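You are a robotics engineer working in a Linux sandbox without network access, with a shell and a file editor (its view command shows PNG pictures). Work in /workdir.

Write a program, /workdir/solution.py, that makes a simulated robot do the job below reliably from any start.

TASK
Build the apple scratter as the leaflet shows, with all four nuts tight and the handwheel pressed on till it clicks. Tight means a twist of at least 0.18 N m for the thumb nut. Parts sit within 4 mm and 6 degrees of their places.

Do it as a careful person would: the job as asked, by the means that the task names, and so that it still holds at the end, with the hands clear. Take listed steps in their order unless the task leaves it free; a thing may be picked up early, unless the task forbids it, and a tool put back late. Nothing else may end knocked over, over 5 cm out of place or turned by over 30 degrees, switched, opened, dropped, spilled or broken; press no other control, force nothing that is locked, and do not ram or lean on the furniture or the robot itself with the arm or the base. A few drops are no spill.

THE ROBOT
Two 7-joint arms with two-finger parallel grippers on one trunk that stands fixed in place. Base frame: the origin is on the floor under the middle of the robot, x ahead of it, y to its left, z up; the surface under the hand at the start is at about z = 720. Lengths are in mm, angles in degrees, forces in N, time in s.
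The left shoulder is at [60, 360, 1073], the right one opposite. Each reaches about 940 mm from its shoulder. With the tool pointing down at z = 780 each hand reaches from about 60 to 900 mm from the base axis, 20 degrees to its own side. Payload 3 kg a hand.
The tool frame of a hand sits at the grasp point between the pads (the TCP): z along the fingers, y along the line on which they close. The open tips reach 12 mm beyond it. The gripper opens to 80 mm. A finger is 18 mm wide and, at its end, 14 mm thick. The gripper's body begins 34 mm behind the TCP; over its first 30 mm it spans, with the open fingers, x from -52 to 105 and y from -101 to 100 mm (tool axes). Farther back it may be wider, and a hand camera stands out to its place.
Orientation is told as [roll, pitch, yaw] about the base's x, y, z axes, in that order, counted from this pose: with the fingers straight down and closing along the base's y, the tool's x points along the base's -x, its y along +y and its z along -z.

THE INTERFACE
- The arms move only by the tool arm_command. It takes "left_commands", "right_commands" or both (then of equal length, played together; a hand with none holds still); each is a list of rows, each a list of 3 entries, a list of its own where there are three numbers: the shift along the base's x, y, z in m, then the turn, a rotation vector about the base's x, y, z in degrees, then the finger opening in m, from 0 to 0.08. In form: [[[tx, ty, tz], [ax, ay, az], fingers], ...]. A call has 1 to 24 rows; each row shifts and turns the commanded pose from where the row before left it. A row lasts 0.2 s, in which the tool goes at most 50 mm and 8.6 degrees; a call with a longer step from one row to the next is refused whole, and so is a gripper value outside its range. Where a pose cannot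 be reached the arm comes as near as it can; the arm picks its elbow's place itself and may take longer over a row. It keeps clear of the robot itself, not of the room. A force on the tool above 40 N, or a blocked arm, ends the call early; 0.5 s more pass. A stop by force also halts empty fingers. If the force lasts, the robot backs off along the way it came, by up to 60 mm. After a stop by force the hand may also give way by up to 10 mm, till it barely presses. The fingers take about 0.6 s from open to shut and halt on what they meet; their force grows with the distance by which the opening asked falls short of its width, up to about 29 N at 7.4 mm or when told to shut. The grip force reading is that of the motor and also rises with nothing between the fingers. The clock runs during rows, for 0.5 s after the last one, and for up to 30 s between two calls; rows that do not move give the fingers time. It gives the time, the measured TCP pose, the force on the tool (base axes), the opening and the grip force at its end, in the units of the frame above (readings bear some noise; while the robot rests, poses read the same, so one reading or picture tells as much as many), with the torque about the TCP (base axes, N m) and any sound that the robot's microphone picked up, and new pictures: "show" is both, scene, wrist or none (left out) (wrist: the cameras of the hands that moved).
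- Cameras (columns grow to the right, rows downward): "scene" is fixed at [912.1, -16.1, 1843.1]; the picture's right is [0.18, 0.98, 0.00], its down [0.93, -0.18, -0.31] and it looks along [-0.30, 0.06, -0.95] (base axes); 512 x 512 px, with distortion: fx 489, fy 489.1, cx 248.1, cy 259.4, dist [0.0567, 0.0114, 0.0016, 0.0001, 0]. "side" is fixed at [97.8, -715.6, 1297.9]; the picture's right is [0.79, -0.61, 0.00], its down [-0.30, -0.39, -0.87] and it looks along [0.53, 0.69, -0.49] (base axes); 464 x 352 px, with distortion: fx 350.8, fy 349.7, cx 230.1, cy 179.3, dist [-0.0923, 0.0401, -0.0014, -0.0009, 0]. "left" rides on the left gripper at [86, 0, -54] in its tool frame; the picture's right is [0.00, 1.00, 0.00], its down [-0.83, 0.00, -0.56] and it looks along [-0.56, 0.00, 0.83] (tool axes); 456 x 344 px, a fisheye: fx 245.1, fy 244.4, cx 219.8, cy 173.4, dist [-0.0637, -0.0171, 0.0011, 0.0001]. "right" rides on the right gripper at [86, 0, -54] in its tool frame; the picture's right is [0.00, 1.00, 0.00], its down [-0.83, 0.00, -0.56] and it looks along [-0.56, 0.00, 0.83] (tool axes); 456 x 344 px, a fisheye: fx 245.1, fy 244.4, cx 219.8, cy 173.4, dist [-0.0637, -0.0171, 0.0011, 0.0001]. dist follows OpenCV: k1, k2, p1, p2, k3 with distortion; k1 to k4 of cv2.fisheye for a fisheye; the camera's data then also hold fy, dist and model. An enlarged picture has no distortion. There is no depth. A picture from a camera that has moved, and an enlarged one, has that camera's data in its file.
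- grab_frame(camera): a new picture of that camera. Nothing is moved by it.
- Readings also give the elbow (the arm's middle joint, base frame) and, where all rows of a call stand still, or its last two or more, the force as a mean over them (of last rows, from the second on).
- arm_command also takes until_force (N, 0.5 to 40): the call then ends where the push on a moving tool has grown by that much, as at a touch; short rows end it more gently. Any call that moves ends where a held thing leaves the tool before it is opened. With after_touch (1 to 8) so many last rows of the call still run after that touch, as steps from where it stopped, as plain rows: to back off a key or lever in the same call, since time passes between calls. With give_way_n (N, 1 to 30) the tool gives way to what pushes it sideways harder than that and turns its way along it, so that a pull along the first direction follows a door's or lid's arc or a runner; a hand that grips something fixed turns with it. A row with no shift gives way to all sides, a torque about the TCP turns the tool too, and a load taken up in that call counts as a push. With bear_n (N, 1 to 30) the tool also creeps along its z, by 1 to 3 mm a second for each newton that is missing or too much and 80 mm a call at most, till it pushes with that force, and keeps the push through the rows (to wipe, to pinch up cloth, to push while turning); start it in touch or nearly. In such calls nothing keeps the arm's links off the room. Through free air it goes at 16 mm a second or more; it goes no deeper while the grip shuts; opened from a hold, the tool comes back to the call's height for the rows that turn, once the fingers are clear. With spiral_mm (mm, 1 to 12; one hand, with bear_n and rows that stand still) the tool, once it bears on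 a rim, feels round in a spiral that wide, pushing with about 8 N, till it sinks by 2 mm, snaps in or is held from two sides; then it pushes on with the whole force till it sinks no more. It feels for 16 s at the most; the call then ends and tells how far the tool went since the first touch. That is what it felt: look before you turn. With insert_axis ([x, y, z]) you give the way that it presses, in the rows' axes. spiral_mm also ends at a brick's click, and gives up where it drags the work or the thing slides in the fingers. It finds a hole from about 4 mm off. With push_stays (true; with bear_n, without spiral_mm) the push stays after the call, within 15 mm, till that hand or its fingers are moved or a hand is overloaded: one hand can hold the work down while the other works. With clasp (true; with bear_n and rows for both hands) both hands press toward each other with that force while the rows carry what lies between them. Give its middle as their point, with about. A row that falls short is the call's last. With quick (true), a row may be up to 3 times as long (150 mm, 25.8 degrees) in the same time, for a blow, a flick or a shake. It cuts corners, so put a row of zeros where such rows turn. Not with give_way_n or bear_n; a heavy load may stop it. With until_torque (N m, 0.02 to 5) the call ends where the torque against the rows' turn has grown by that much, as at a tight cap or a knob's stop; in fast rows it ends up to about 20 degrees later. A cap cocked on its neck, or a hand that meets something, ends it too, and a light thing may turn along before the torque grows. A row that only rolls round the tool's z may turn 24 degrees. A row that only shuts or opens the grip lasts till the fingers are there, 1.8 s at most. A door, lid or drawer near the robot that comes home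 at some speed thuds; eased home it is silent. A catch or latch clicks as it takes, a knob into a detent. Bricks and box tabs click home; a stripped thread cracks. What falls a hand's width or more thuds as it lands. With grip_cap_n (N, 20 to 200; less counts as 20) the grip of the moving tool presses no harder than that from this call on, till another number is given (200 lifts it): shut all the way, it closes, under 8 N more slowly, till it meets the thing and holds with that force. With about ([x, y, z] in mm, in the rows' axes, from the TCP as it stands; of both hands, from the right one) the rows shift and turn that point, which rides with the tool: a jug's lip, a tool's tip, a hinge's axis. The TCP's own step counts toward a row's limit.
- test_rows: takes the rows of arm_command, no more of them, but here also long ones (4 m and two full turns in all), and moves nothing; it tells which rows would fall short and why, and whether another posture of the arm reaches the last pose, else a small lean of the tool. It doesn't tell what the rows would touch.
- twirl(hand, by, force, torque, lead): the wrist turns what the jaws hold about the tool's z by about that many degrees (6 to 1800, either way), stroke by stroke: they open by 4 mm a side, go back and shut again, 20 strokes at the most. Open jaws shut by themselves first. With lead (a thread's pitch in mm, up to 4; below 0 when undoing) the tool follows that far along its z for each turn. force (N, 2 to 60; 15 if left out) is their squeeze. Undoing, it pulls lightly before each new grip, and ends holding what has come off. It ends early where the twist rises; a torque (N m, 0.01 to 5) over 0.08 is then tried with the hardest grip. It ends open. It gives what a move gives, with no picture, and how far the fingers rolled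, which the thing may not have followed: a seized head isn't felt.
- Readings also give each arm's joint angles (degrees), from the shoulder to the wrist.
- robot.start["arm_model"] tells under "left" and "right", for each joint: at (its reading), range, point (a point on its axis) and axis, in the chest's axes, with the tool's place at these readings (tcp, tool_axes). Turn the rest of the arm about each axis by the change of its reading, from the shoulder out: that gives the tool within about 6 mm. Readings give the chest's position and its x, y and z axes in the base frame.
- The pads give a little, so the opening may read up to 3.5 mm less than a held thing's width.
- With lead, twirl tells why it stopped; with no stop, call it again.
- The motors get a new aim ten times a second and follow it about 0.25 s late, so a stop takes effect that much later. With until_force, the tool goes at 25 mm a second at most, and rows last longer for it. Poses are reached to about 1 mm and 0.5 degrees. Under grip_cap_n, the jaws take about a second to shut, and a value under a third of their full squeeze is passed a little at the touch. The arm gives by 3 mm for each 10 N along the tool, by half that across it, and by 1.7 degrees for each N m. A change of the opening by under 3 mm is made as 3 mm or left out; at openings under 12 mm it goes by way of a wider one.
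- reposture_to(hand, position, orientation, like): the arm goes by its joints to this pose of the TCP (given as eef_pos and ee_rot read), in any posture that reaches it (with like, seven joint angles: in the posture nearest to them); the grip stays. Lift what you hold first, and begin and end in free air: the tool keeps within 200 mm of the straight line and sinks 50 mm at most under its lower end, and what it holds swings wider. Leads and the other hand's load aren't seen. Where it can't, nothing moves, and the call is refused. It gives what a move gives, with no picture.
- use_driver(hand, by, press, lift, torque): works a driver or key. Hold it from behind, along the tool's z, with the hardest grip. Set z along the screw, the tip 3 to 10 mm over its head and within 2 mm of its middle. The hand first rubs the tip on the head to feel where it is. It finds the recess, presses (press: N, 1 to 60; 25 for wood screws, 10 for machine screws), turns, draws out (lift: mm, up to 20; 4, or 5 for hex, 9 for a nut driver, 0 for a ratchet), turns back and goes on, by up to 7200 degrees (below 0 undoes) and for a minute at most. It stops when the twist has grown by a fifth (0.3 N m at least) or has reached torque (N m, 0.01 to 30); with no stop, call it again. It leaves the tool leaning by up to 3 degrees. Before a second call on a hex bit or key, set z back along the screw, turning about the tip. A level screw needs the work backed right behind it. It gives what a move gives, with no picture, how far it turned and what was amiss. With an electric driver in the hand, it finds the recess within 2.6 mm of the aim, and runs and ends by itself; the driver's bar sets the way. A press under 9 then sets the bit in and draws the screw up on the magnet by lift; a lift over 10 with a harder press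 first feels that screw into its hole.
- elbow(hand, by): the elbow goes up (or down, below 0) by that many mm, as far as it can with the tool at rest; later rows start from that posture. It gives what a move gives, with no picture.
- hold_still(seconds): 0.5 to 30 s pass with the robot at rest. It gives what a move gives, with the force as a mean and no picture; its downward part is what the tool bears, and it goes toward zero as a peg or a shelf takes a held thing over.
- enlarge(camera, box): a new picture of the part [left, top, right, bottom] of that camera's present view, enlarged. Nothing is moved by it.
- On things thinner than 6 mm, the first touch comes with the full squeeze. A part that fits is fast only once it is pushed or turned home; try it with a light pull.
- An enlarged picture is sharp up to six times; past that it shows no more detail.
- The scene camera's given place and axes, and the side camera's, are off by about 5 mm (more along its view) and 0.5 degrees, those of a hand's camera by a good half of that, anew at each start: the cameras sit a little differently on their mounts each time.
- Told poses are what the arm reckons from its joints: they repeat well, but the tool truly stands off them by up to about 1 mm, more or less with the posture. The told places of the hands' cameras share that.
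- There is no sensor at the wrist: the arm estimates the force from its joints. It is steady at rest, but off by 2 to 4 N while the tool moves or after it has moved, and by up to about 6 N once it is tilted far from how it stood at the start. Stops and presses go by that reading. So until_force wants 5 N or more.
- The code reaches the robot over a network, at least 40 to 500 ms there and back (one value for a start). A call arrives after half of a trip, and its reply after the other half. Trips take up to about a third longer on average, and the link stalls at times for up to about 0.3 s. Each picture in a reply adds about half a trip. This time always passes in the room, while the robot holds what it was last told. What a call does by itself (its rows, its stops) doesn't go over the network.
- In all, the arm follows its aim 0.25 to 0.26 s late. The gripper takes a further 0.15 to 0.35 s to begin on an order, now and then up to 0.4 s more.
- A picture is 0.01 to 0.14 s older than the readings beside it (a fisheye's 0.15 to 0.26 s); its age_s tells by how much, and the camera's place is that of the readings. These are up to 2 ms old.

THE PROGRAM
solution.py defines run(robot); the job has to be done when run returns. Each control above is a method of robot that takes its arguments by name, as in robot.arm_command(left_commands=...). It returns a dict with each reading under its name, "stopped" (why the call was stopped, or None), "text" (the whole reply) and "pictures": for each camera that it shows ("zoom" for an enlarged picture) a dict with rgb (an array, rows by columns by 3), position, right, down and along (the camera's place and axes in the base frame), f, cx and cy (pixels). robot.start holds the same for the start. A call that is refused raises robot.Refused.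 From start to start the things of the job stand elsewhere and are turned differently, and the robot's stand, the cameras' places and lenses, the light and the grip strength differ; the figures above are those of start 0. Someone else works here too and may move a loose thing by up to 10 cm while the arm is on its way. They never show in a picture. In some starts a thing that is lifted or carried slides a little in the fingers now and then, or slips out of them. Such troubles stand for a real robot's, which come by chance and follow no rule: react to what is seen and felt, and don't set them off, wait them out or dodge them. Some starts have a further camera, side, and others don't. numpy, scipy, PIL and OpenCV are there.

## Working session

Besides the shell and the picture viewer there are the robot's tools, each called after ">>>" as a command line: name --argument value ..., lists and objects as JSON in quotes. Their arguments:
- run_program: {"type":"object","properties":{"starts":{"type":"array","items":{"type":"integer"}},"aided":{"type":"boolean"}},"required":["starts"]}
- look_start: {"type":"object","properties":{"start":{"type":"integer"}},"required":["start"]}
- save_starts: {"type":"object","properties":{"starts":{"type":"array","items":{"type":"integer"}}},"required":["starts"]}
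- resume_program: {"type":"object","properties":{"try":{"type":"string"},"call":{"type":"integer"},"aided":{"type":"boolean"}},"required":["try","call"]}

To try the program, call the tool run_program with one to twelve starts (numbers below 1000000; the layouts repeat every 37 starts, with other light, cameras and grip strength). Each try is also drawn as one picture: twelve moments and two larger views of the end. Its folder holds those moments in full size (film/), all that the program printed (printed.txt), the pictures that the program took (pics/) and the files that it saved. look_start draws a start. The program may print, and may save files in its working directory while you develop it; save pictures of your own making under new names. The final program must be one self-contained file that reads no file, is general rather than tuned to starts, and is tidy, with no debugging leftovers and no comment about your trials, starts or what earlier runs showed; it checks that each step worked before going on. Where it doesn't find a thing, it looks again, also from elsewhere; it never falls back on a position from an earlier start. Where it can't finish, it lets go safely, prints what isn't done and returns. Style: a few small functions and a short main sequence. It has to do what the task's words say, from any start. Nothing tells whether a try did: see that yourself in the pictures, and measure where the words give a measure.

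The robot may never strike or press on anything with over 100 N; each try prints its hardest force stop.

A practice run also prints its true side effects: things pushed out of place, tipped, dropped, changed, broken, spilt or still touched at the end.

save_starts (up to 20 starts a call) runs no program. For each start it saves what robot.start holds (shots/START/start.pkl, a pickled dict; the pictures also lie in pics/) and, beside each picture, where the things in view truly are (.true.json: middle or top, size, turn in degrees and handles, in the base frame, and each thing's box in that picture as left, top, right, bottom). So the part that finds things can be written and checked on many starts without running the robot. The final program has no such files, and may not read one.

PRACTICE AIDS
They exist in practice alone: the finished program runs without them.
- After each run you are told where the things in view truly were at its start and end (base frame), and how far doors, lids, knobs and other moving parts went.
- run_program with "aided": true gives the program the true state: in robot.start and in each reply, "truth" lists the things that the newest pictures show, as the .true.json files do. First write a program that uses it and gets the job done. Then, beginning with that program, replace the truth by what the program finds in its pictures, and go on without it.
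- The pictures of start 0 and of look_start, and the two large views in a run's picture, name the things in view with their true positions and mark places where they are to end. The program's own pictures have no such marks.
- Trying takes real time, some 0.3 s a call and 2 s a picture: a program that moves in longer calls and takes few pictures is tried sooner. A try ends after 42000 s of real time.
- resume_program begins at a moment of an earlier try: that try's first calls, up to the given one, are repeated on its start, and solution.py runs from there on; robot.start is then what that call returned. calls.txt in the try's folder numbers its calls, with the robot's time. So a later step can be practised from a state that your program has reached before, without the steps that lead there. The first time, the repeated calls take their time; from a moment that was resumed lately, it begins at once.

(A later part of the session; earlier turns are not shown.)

```bash
cd /workdir; for i in 201 206 208 209; do echo "== $i"; grep "cheek\|TROUBLE" runs/035_start$i/log.txt | grep -v "FOUND\|GUESSES" | cut -c1-190 | awk '/board does not go in/{n++} n<1' | tail -14; done
```

```text
== 201
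[104 199s] FIT cheek left score 7.2 from (572.3 98.7 719.6 | 0.0 -0.0 -86.9) tool (595.3 100.0 807.6 | 0.0 0.0 -176.9) open 30 l0 o0 c0 t0 to (359.3 -111.4 739.5 | 0.0 0.0 -114.6)
[139 264s] FIT cheek right score 6.5 from (582.7 159.2 719.2 | -0.0 -0.0 89.9) tool (605.7 159.1 807.2 | -0.0 0.0 179.9) open 30 l0 o0 c0 t0 to (410.3 -2.7 739.5 | 0.0 0.0 65.3)
[157 303s] SLIP cheek 14 (491.0 67.1 789.9 | 0.2 0.0 74.4)
[158 305s] TROUBLE in carry_out harness slip
[197 386s] BEST cheek (530.8 70.1 730.3 | -110.8 -90.0 0.0) m=0.83/1.10
[197 386s] DRAG cheek left score 5.4 from (530.8 70.1 730.3 | -110.8 -90.0 0.0) tool (582.1 56.0 754.7 | -0.0 30.0 -60.0) to (553.3 31.2 730.3 | -110.8 -90.0 0.0)
[208 437s] STAGE cheek right score 7.8 from (558.2 38.0 730.0 | -111.3 -90.0 0.0) tool (572.5 74.6 739.0 | 0.0 0.0 -21.3) open 80 l0 o0 c0 t90 to (324.6 -515.4 815.0 | -90.0 0.0 -45.0)
[225 468s] TROUBLE in pick the hand does not get at the cheek
[263 552s] BEST cheek (549.5 42.4 730.0 | -111.3 -90.0 0.0) m=0.84/1.12
[263 552s] STAGE cheek right score 7.7 from (549.5 42.4 730.0 | -111.3 -90.0 0.0) tool (563.7 79.0 739.0 | -0.0 -0.0 -21.3) open 80 l0 o0 c0 t90 to (324.6 -515.4 815.0 | -90.0 0.0 -45.0)
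[290 615s] FIT cheek right score 6.6 from (323.6 -513.9 815.0 | -90.0 -0.0 -46.2) tool (387.1 -453.0 838.0 | -175.2 90.0 -131.4) open 30 l0 o0 c0 t0 to (409.7 -1.6 739.9 | 0.0 0.0 65.6)
== 206
[391 863s] TROUBLE in pick the right hand was stopped: stopped in row 8 (right hand): the held thing left the tool; the commanded pose is now the measured one
[432 940s] BEST cheek (536.5 107.4 721.6 | -0.0 0.0 95.7) m=0.85/1.66
[432 940s] FIT cheek right score 8.0 from (536.5 107.4 721.6 | -0.0 0.0 95.7) tool (559.4 109.7 809.6 | 0.0 0.0 -174.3) open 30 l0 o0 c0 t0 to (585.2 -39.4 741.5 | 0.0 0.0 90.1)
[447 992s] TROUBLE in travel the right hand was stopped: stopped in row 2 (right hand): the held thing left the tool; the commanded pose is now the measured one
[486 1076s] BEST cheek (583.1 -39.2 742.1 | 0.0 0.0 90.2) m=0.79/1.74
[486 1076s] DRAG cheek right score 1.4 from (326.3 37.6 730.3 | 95.0 -90.0 0.0) tool (253.3 -57.1 754.7 | 0.0 42.0 60.0) to (499.5 137.6 730.3 | 95.0 -90.0 0.0)
[491 1110s] TROUBLE in drag the cheek is not where it was
[536 1195s] BEST cheek (330.9 38.0 730.3 | 95.3 -90.0 0.0) m=0.51/1.31
[536 1195s] DRAG cheek right score 1.4 from (330.9 38.0 730.3 | 95.3 -90.0 0.0) tool (264.0 -57.2 754.7 | 0.0 42.0 60.0) to (504.1 138.0 730.3 | 95.3 -90.0 0.0)
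[547 1251s] TROUBLE in drag the cheek is not where it was
[586 1342s] BEST cheek (469.0 125.4 731.5 | 100.2 -90.0 0.0) m=0.83/1.15
[586 1342s] STAGE cheek right score 6.0 from (469.0 125.4 731.5 | 100.2 -90.0 0.0) tool (475.9 86.7 740.5 | -0.0 -0.0 10.2) open 80 l0 o0 c0 t90 to (350.0 -520.0 815.0 | 90.0 -0.0 90.0)
[616 1420s] FIT cheek right score 4.5 from (350.3 -519.8 815.1 | 90.0 -0.0 90.0) tool (438.3 -519.8 838.1 | 114.1 90.0 114.1) open 30 l0 o0 c0 t0 to (584.6 -159.4 741.5 | 0.0 0.0 -89.7)
[773 1729s] TROUBLE in carry_out harness slip
== 208
[601 1358s] TROUBLE in pick the fingers missed the cheek
[638 1446s] BEST cheek (664.1 163.3 728.7 | 0.4 -76.6 -76.7) m=0.83/1.07
[638 1446s] DRAG cheek right score 4.7 from (664.1 163.3 728.7 | 0.4 -76.6 -76.7) tool (581.4 188.3 761.3 | 0.0 15.0 -60.0) to (568.9 108.3 728.7 | 0.4 -76.6 -76.7)
[649 1507s] TROUBLE in drag the cheek is not where it was
[690 1600s] BEST cheek (594.8 125.2 730.0 | -75.4 -90.0 0.0) m=0.85/1.19
[690 1600s] DRAG cheek right score 5.7 from (594.8 125.2 730.0 | -75.4 -90.0 0.0) tool (546.9 156.3 753.4 | -0.0 15.0 60.0) to (555.8 102.7 730.0 | -75.4 -90.0 0.0)
[724 1717s] DRAG cheek right score 5.7 from (557.0 105.2 729.7 | -75.3 -90.0 0.0) tool (496.9 136.2 753.1 | -0.0 15.0 60.0) to (450.7 76.7 729.7 | -75.3 -90.0 0.0)
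[733 1762s] TROUBLE in drag the cheek is not where it was
[778 1856s] BEST cheek (499.2 89.2 730.0 | -75.3 -90.0 0.0) m=0.86/1.27
[778 1856s] STAGE cheek right score 7.4 from (499.2 89.2 730.0 | -75.3 -90.0 0.0) tool (489.2 127.2 739.0 | -0.0 -0.0 14.7) open 80 l0 o0 c0 t90 to (460.0 130.0 815.0 | -90.0 0.0 180.0)
[804 1920s] FIT cheek right score 6.2 from (460.3 129.9 815.0 | -90.0 -0.0 -180.0) tool (460.3 41.9 838.0 | -156.1 90.0 114.0) open 30 l0 o0 c0 t0 to (652.7 -66.4 738.6 | 0.0 0.0 -89.6)
[940 2213s] TROUBLE in pick the board is not where it was
[996 2342s] TROUBLE in pick the board has turned in the fingers
[999 2347s] TROUBLE in lay_down the board has turned in the fingers
== 209
[361 757s] TROUBLE in pick the cheek has slid too far in the fingers
[397 813s] FIT cheek left score 2.8 from (519.7 250.1 719.3 | 0.0 -0.0 90.9) tool (496.7 249.8 807.3 | 0.0 0.0 0.9) open 30 l0 o0 c0 t0 to (583.2 16.2 739.0 | 0.0 0.0 -90.0)
[412 844s] SLIP cheek 14 (469.9 215.0 903.9 | -0.1 -0.1 63.3)
[413 845s] TROUBLE in carry_out harness slip
[449 926s] BEST cheek (533.0 190.8 729.8 | -94.4 -90.0 0.0) m=0.76/1.22
[449 926s] DRAG cheek right score 5.8 from (533.0 190.8 729.8 | -94.4 -90.0 0.0) tool (469.8 223.1 753.2 | 0.0 15.0 75.0) to (489.5 179.2 729.8 | -94.4 -90.0 0.0)
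[464 989s] TROUBLE in drag the cheek is not where it was
[507 1073s] BEST cheek (519.0 187.6 730.0 | -93.6 -90.0 0.0) m=0.76/1.35
[507 1073s] DRAG cheek right score 5.9 from (519.0 187.6 730.0 | -93.6 -90.0 0.0) tool (433.2 214.6 751.5 | 0.0 -0.0 75.0) to (475.5 175.9 730.0 | -93.6 -90.0 0.0)
[544 1194s] DRAG cheek left score 5.7 from (477.9 176.0 729.6 | -93.6 -90.0 0.0) tool (428.7 228.5 753.0 | 0.0 15.0 -15.0) to (402.9 176.0 729.6 | -93.6 -90.0 0.0)
[556 1242s] TROUBLE in drag the cheek is not where it was
[598 1325s] BEST cheek (459.7 176.8 730.2 | -93.2 -90.0 0.0) m=0.77/1.38
[598 1325s] STAGE cheek left score 2.4 from (459.7 176.8 730.2 | -93.2 -90.0 0.0) tool (461.9 216.0 739.2 | -0.0 -0.0 -3.2) open 80 l0 o0 c0 t90 to (395.4 335.4 815.0 | -90.0 0.0 135.0)
[627 1396s] FIT cheek left score 7.8 from (395.4 334.8 815.0 | -90.0 -0.0 135.0) tool (333.2 272.6 838.0 | -51.0 90.0 173.9) open 30 l0 o0 c0 t0 to (583.5 15.7 739.1 | 0.0 0.0 -89.9)
```

```bash
cd /workdir; ls; wc -l dev/*.py; cat build.sh; ls runs | tail -30
```

```text
__pycache__
build.sh
dev
mont.py
pics
runs
shots
solution.py
start0
tab.py
    82 dev/a_geo.py
   120 dev/b_shape.py
   136 dev/c_parts.py
   192 dev/d_edge.py
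    34 dev/dv.py
    27 dev/e2.py
    35 dev/e3.py
    29 dev/e4.py
   208 dev/e_find.py
   188 dev/f_arm.py
   440 dev/g_plan.py
   199 dev/h_look.py
    70 dev/h_route.py
   362 dev/i_act.py
    78 dev/j_main.py
    28 dev/ortho.py
    73 dev/x1.py
    68 dev/x2.py
    14 dev/x2a.py
    27 dev/x3.py
    22 dev/x4.py
    20 dev/x5.py
    17 dev/x6.py
     8 dev/xbias.py
    29 dev/xdbg.py
    20 dev/xdrop.py
    27 dev/xflip.py
    58 dev/xlib.py
    91 dev/xlog.py
    26 dev/xres.py
    32 dev/xtruth.py
  2760 total
#!/bin/bash
# build.sh [extra files]: concatenates the modules
cd /workdir; cat dev/[a-w]_*.py "$@" > solution.py; python3 -m py_compile solution.py
030_start118
030_start119
030_start120
030_start121
030_start122
030_start123
031_start0
031_start1
031_start2
031_start3
031_start4
031_start5
032_start0
032_start1
032_start2
032_start3
033_start1
034_start0
035_start200
035_start201
035_start202
035_start203
035_start204
035_start205
035_start206
035_start207
035_start208
035_start209
035_start210
035_start211
```

```bash
cd /workdir; cat dev/a_geo.py dev/b_shape.py dev/c_parts.py
```

```text
"""Builds the apple scratter of the leaflet. Lengths are in mm, angles in degrees, poses are 4 x 4 matrices."""
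import collections
import contextlib
import functools
import itertools

import cv2
import numpy as np
from scipy.ndimage import grey_closing, maximum_filter1d
from scipy.spatial import ConvexHull, cKDTree
from scipy.spatial.transform import Rotation

TABLE = 720.0
HANDS = ('left', 'right')
EX, EY, EZ = np.eye(3)


class Trouble(Exception):
    """A step did not work."""


# ---------------------------------------------------------------- poses

def pose(x=0, y=0, z=0, roll=0, pitch=0, yaw=0):
    m = np.eye(4)
    m[:3, :3] = Rotation.from_euler('xyz', [roll, pitch, yaw], degrees=True).as_matrix()
    m[:3, 3] = x, y, z
    return m


def inv(m):
    return np.linalg.inv(m)


def carry(m, points):
    return np.asarray(points, float) @ m[:3, :3].T + m[:3, 3]


def unit(v):
    return v / np.sqrt((v * v).sum(-1, keepdims=True) + 1e-24)


def cross(a, b):
    return np.array([a[1] * b[2] - a[2] * b[1], a[2] * b[0] - a[0] * b[2], a[0] * b[1] - a[1] * b[0]])


def angle(a, b, axis):
    """The turn about the axis from one direction to the other."""
    return np.degrees(np.arctan2(cross(a, b) @ axis, a @ b))


def nudge(step):
    """The pose that shifts by step[:3] and turns by the rotation vector step[3:]."""
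    m = pose(*step[:3])
    m[:3, :3] = Rotation.from_rotvec(step[3:], degrees=True).as_matrix()
    return m


def as_step(m):
    return np.r_[m[:3, 3], Rotation.from_matrix(m[:3, :3]).as_rotvec(degrees=True)]


def heading(m):
    return np.degrees(np.arctan2(m[1, 0], m[0, 0]))


def tilt(m):
    return np.degrees(np.arccos(np.clip(m[2, 2], -1, 1)))


def raised(m, height):
    return pose(z=height) @ m


def thinned(points, spacing=14):
    return points[np.unique((points / spacing).round(), axis=0, return_index=True)[1]]


DOWN = pose(pitch=180)
HALF_TURNS = [pose(), pose(yaw=180)]
ALL_ROUND = [pose(yaw=yaw) for yaw in range(0, 360, 15)]
MOUNT = pose(86.3, 0, -54.5, pitch=-34.23) @ pose(yaw=90)


# ---------------------------------------------------------------- shapes

class Shape:
    """Convex solids, and rows of edge points: place, direction, the normals of both faces, radius of the rounding."""

    def __init__(self, bevel=0.6, spacing=3.0):
        self.bevel, self.spacing = bevel, spacing
        self.hulls, self.rows, self.marks = [], [], []

    def along(self, a, b):
        n = max(1, round(np.linalg.norm(b - a) / self.spacing))
        return a + np.outer((np.arange(n) + 0.5) / n, b - a)

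    @staticmethod
    def edge(points, direction, face_a, face_b, radius):
        columns = [np.broadcast_to(v, points.shape) for v in (points, direction, face_a, face_b)]
        return np.column_stack(columns + [np.full(len(points), radius)])

    def solid(self, corners, edges=True):
        hull = ConvexHull(corners)
        self.hulls.append(hull)
        for i, j in itertools.combinations(range(len(hull.simplices)), 2) if edges else ():
            ends = np.intersect1d(hull.simplices[i], hull.simplices[j])
            a, b = hull.equations[[i, j], :3]
            if len(ends) == 2 and a @ b < 0.9:
                p, q = hull.points[ends]
                self.rows.append(self.edge(self.along(p, q), unit(q - p), a, b, self.bevel))
        return self

    def box(self, x, y, z, mirror='', edges=True):
        corners = np.array(list(itertools.product(x, y, z)), float)
        for sx, sy in itertools.product((1, -1)[:1 + ('x' in mirror)], (1, -1)[:1 + ('y' in mirror)]):
            self.solid(corners * [sx, sy, 1], edges)
        return self

    def ring(self, centre, axis, radius, side=1):
        """The rim of a round face that looks along axis; with side -1, of a hole in such a face."""
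        u = unit(np.cross(axis, EY + 0.3 * EX))
        a = np.linspace(0, 2 * np.pi, max(24, round(2 * np.pi * radius / self.spacing)), endpoint=False)
        out = np.outer(np.cos(a), u) + np.outer(np.sin(a), np.cross(axis, u))
        return self.edge(centre + radius * out, np.cross(axis, out), axis, side * out, self.bevel)

    def rod(self, a, b, radius):
        a, b = np.array(a, float), np.array(b, float)
        axis = unit(b - a)
        rim = self.ring(a, -axis, radius)
        corners = rim[np.linspace(0, len(rim), 12, endpoint=False).astype(int), :3]
        self.solid(np.vstack([corners, corners + b - a]), edges=False)
        self.rows += [rim, self.ring(b, axis, radius)]
        self.marks += [self.edge(self.along(a, b), side * axis, 0, 0, radius) for side in (1, -1)]
        return self

    def turned(self, profile):
        """The round edges of a (radius, z) profile that runs up the outside and back down the inside."""
        profile = np.array(profile, float)
        normals = unit(np.diff(profile, axis=0)) @ [[0, -1], [1, 0]]
        for (radius, z), a, b in zip(profile[1:], normals, normals[1:]):
            rim = self.ring(z * EZ, EZ, radius)
            out = rim[:, 9:12]
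            self.marks.append(self.edge(rim[:, :3], rim[:, 3:6], a[0] * out + a[1] * EZ, b[0] * out + b[1] * EZ, 0))
        return self

    def holes(self, places, z, radius):
        self.marks += [self.ring(np.array([x, y, z]), EZ, radius, -1) for x, y in places]
        return self

    def done(self):
        """Drops the edge points that lie buried or on a seam, and turns those in a nook outward."""
        planes = [np.unique(h.equations.round(5), axis=0) for h in self.hulls]
        most = max(map(len, planes))
        self.planes = np.array([np.vstack([p] + [p[:1]] * (most - len(p))) for p in planes], np.float32)
        self.corners = np.vstack([h.points for h in self.hulls])
        self.cover = ConvexHull(self.corners).equations
        self.centre = (self.corners.min(0) + self.corners.max(0)) / 2
        self.size = np.linalg.norm(self.corners - self.centre, axis=1).max()
        rows = np.vstack(self.rows + [np.zeros((0, 13))])
        p, a, b = rows[:, :3], rows[:, 6:9], rows[:, 9:12]
        over_a, over_b, over_both = (self.distance(p + 0.4 * d) < 0 for d in (a - b, b - a, a + b))
        nook = over_both & (over_a ^ over_b)
        a[nook & over_a] *= -1
        b[nook & over_b] *= -1
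        rows[nook, 12] = 0
        self.rows = np.vstack([rows[nook | ~(over_a | over_b | over_both)]] + self.marks)
        return self

    def skin(self):
        """Points on the outer faces, on a lattice that includes the solids' edges."""
        spacing, found = max(5, self.size / 20), []
        for hull in self.hulls:
            for face in np.unique(hull.equations.round(4), axis=0):
                corners = hull.points[np.abs(hull.points @ face[:3] + face[3]) < 0.05]
                u = unit(corners[1] - corners[0])
                axes = np.array([u, np.cross(face[:3], u)])
                flat = (corners - corners[0]) @ axes.T
                lines = [np.linspace(a, b, 2 + int((b - a) / spacing)) for a, b in zip(flat.min(0), flat.max(0))]
                points = np.vstack([corners, corners[0] + np.array(list(itertools.product(*lines))) @ axes])
                points = points[(points @ hull.equations[:, :3].T + hull.equations[:, 3]).max(1) < 0.05]
                found.append(points[self.distance(points + 0.3 * face[:3]) > 0.1])
        found = np.vstack(found)
        return found[np.unique((found / 3).round(), axis=0, return_index=True)[1]]

    def levels(self, points):
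        return self.planes[..., :3] @ np.float32(points).T + self.planes[..., 3:]

    def distance(self, points):
        """How far the points lie outside the shape, at least; below zero inside it."""
        return self.levels(points).max(1).min(0)

    def blocks(self, points, eye):
        """Which of the lines from the points to the eye pass through the shape."""
        way = eye - points
        t = np.clip(((self.centre - points) * way).sum(1) / (way * way).sum(1), 0, 1)
        near = np.linalg.norm(points + t[:, None] * way - self.centre, axis=1) < self.size
        rate = self.planes[..., :3] @ np.float32(way[near]).T + 1e-6
        t = -self.levels(points[near]) / rate
        near[near] = (np.where(rate < 0, t, 0).max(1).clip(0) < np.where(rate > 0, t, 1).min(1).clip(None, 1)).any(0)
        return near


# ---------------------------------------------------------------- the parts (origin: middle of the underside)

RODS = [(x, y) for x in (60, -60) for y in (80, -80)]
ROD_TOP = 161.0


def base_shape():
    s = Shape(0.8, 4).box((-82, 82), (-105, 105), (2, 15))
    s.box((44, 82), (-105, 105), (15, 20), 'x').box((-44, 44), (64, 105), (15, 20), 'y')
    s.bevel, s.spacing = 1.0, 2.5
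    for x, y in RODS:
        s.rod((x, y, 20), (x, y, ROD_TOP), 3.95)
    return s.done()


def dish_shape():
    s = Shape(1.0).box((-41, 41), (-61, 61), (0, 3), edges=False)
    s.box((40, 42.5), (-56, 56), (3, 30), 'x', edges=False).box((-36, 36), (60, 62.5), (3, 30), 'y', edges=False)
    for sign, (out, along, half, length) in itertools.product((1, -1), ((EX, EY, 42.5, 54), (EY, EX, 62.5, 34))):
        for inset, z, side, up in ((0, 30, 1, 1), (2.8, 30, -1, 1), (1.2, 0, 1, -1)):
            middle = sign * (half - inset) * out + z * EZ
            line = s.along(middle - length * along, middle + length * along)
            s.marks.append(s.edge(line, along, up * EZ, side * sign * out, 1.0))
    return s.done()


def cheek_shape():
    s = Shape().box((-10, 10), (-95, 95), (0, 41.5)).box((-10, 10), (-33.5, 33.5), (41.5, 78.5))
    s.box((-10, 10), (13, 33.5), (78.5, 100), 'y').box((-5.5, 10), (33.5, 42.5), (41.5, 100), 'y')
    return s.box((-10, 10), (42.5, 95), (41.5, 100), 'y').holes([(0, 80), (0, -80)], 100, 4.5).done()


def bush_shape():
    s = Shape(0.8, 1.2).box((-10.5, 10.5), (-12.2, 12.2), (4.5, 14)).box((-10.5, 10.5), (5.5, 12.2), (14, 26), 'y')
    return s.box((10.5, 13), (-16, 16), (0, 14), 'x').box((10.5, 13), (5.5, 16), (14, 26), 'xy').done()


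def board_shape():
    return Shape(0.6, 2.5).box((-53.5, 53.5), (-4, 4), (0, 59)).box((-48.5, 48.5), (-4, 4), (59, 80)).done()


def drum_shape():
    """The origin lies on the axle, in the middle of the barrel."""
    s = Shape(0.6, 2.5)
    for a, b, radius in ((-78, -46, 4.9), (-46, 46, 27), (46, 80.5, 4.9), (80.5, 89.5, 9), (89.5, 110, 4.9)):
        s.rod((a, 0, 0), (b, 0, 0), radius)
    return s.done()


def rail_shape():
    return Shape(0.7).box((-10, 10), (-95, 95), (0, 22)).holes([(0, 80), (0, -80)], 22, 4.5).done()


def hopper_shape():
    s = Shape(0.6, 4).box((-71, 71), (-95, 95), (0, 8)).holes(RODS, 8, 4.7)
    levels = ((45, 36.5, 8), (63.5, 38.2, 62))
    for side in (1, -1):
        s.solid([(end * x, side * (y - wall), z) for end in (1, -1) for wall in (0, 5.2) for x, y, z in levels])
        s.solid([(side * (x - wall), end * (y - 5.2), z) for end in (1, -1) for wall in (0, 5.2) for x, y, z in levels])
    return s.done()


def nut_shape():
    return Shape(0.3, 1.5).rod((0, 0, 0), (0, 0, 9), 9.4).rod((0, 0, 9), (0, 0, 22), 13.2).holes([(0, 0)], 22, 4.2).done()


def wheel_shape():
    s = Shape(1.5, 2).rod((0, 0, 0), (0, 0, 26.8), 13).rod((49.5, 0, 30), (49.5, 0, 51), 8)
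    s.rows.clear()
    s.turned([(13, 0), (13, 26.8), (11.8, 28), (5.4, 28), (5.4, 0)])
    s.turned([(55, 0), (58, 3), (58, 9), (55, 12), (48, 12), (48, 0), (55, 0)])
    for a in range(0, 360, 72):
        s.solid(carry(pose(yaw=a), list(itertools.product((13, 47.5), (-3.7, 3.7), (2, 10)))))
    for a in range(0, 360, 24):
        s.solid([carry(pose(yaw=a + k), (r, 0, z)) for k in (0, 24) for r in (49.3, 55) for z in (0, 12)], edges=False)
    return s.done()


def leaflet_shape():
    """The leaning sheet and the room under it; the origin lies in the middle of its foot."""
    s = Shape(0.5, 8).box((0, 16), (-211, 211), (0, 4), edges=False)
    s.solid([(x, y, z) for y in (-211, 211) for x, z in ((0, 4), (160, 4), (160, 243))], edges=False)
    slope = unit(np.array([160.0, 0, 240]))
    face, (a, b) = np.cross(slope, EY), np.array([(0, -211, 4.5), (0, 211, 4.5)])
    s.marks.append(s.edge(s.along(a, b), EY, face, -slope, 0.5))
    s.marks += [s.edge(s.along(foot, foot + 270 * slope), slope, face, out, 0.5) for foot, out in ((a, -EY), (b, EY))]
    return s.done()


SHAPES = dict(base=base_shape(), dish=dish_shape(), cheek=cheek_shape(), bush=bush_shape(), board=board_shape(),
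              drum=drum_shape(), rail=rail_shape(), hopper=hopper_shape(), nut=nut_shape(), wheel=wheel_shape(),
              leaflet=leaflet_shape(),
              rack=Shape().box((-70, 70), (-15, 15), (-8, 14)).done(),
              cradle=Shape().box((-75, 75), (-31, 31), (-38, -28)).box((49, 69), (-22, 22), (-28, 7), 'x').done())


def lowered(shape, where):
    """The pose shifted so that the shape rests on the level zero, with its middle over the origin."""
    return pose(*-carry(where, shape.centre)[:2], -carry(where, shape.corners)[:, 2].min()) @ where


def lying(kind, *angles):
    return lowered(SHAPES[kind], pose(0, 0, 0, *angles))


def settled(shape, where):
    """The pose in which the shape comes to rest when it is let go tilted."""
    up = where[:3, np.argmax(np.abs(where[2, :3]) / np.ptp(shape.corners, axis=0))]
    up = up * np.sign(up[2])
    level = nudge(np.r_[0, 0, 0, unit(cross(up, EZ)) * np.degrees(np.arccos(min(1, up[2])))]) @ where
    return pose(*carry(where, shape.centre)[:2], carry(where, shape.corners)[:, 2].min()) @ lowered(shape, level)


def hand_shapes(grow):
    """A finger, from its pad outward, and the gripper's body with the camera; grown by so much all round."""
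    finger = Shape().box((-9 - grow, 9 + grow), (-grow, 13.5 + grow), (-10, 12 + grow / 3), edges=False)
    finger.solid([(x, y, z) for x in (-11 - grow, 11 + grow)
                  for z, inner, outer in ((-10, 8, 14), (-26, 9, 25), (-36, 9, 25))
                  for y in (inner - grow, outer + grow)], edges=False)
    body = Shape().solid([(side * (x + grow), y, z) for side in (1, -1) for y in (-101, 101)
                          for x, z in ((18, -34.5 + grow), (24, -60), (31, -135))], edges=False)
    if not grow:
        body.box((-55, 0), (-16, 16), (-135, -48), edges=False).box((0, 80), (-7, 7), (-135, -75), edges=False)
        body.box((73, 110), (-13, 13), (-135, -50), edges=False)
    return finger.done(), body.done()


HAND, HAND_OUTLINE = hand_shapes(0), hand_shapes(3)


@functools.lru_cache(64)
def gripper(gap, shapes=HAND):
    finger, body = shapes
    return [(finger, pose(y=gap / 2)), (finger, pose(y=-gap / 2, yaw=180)), (body, np.eye(4))]
```

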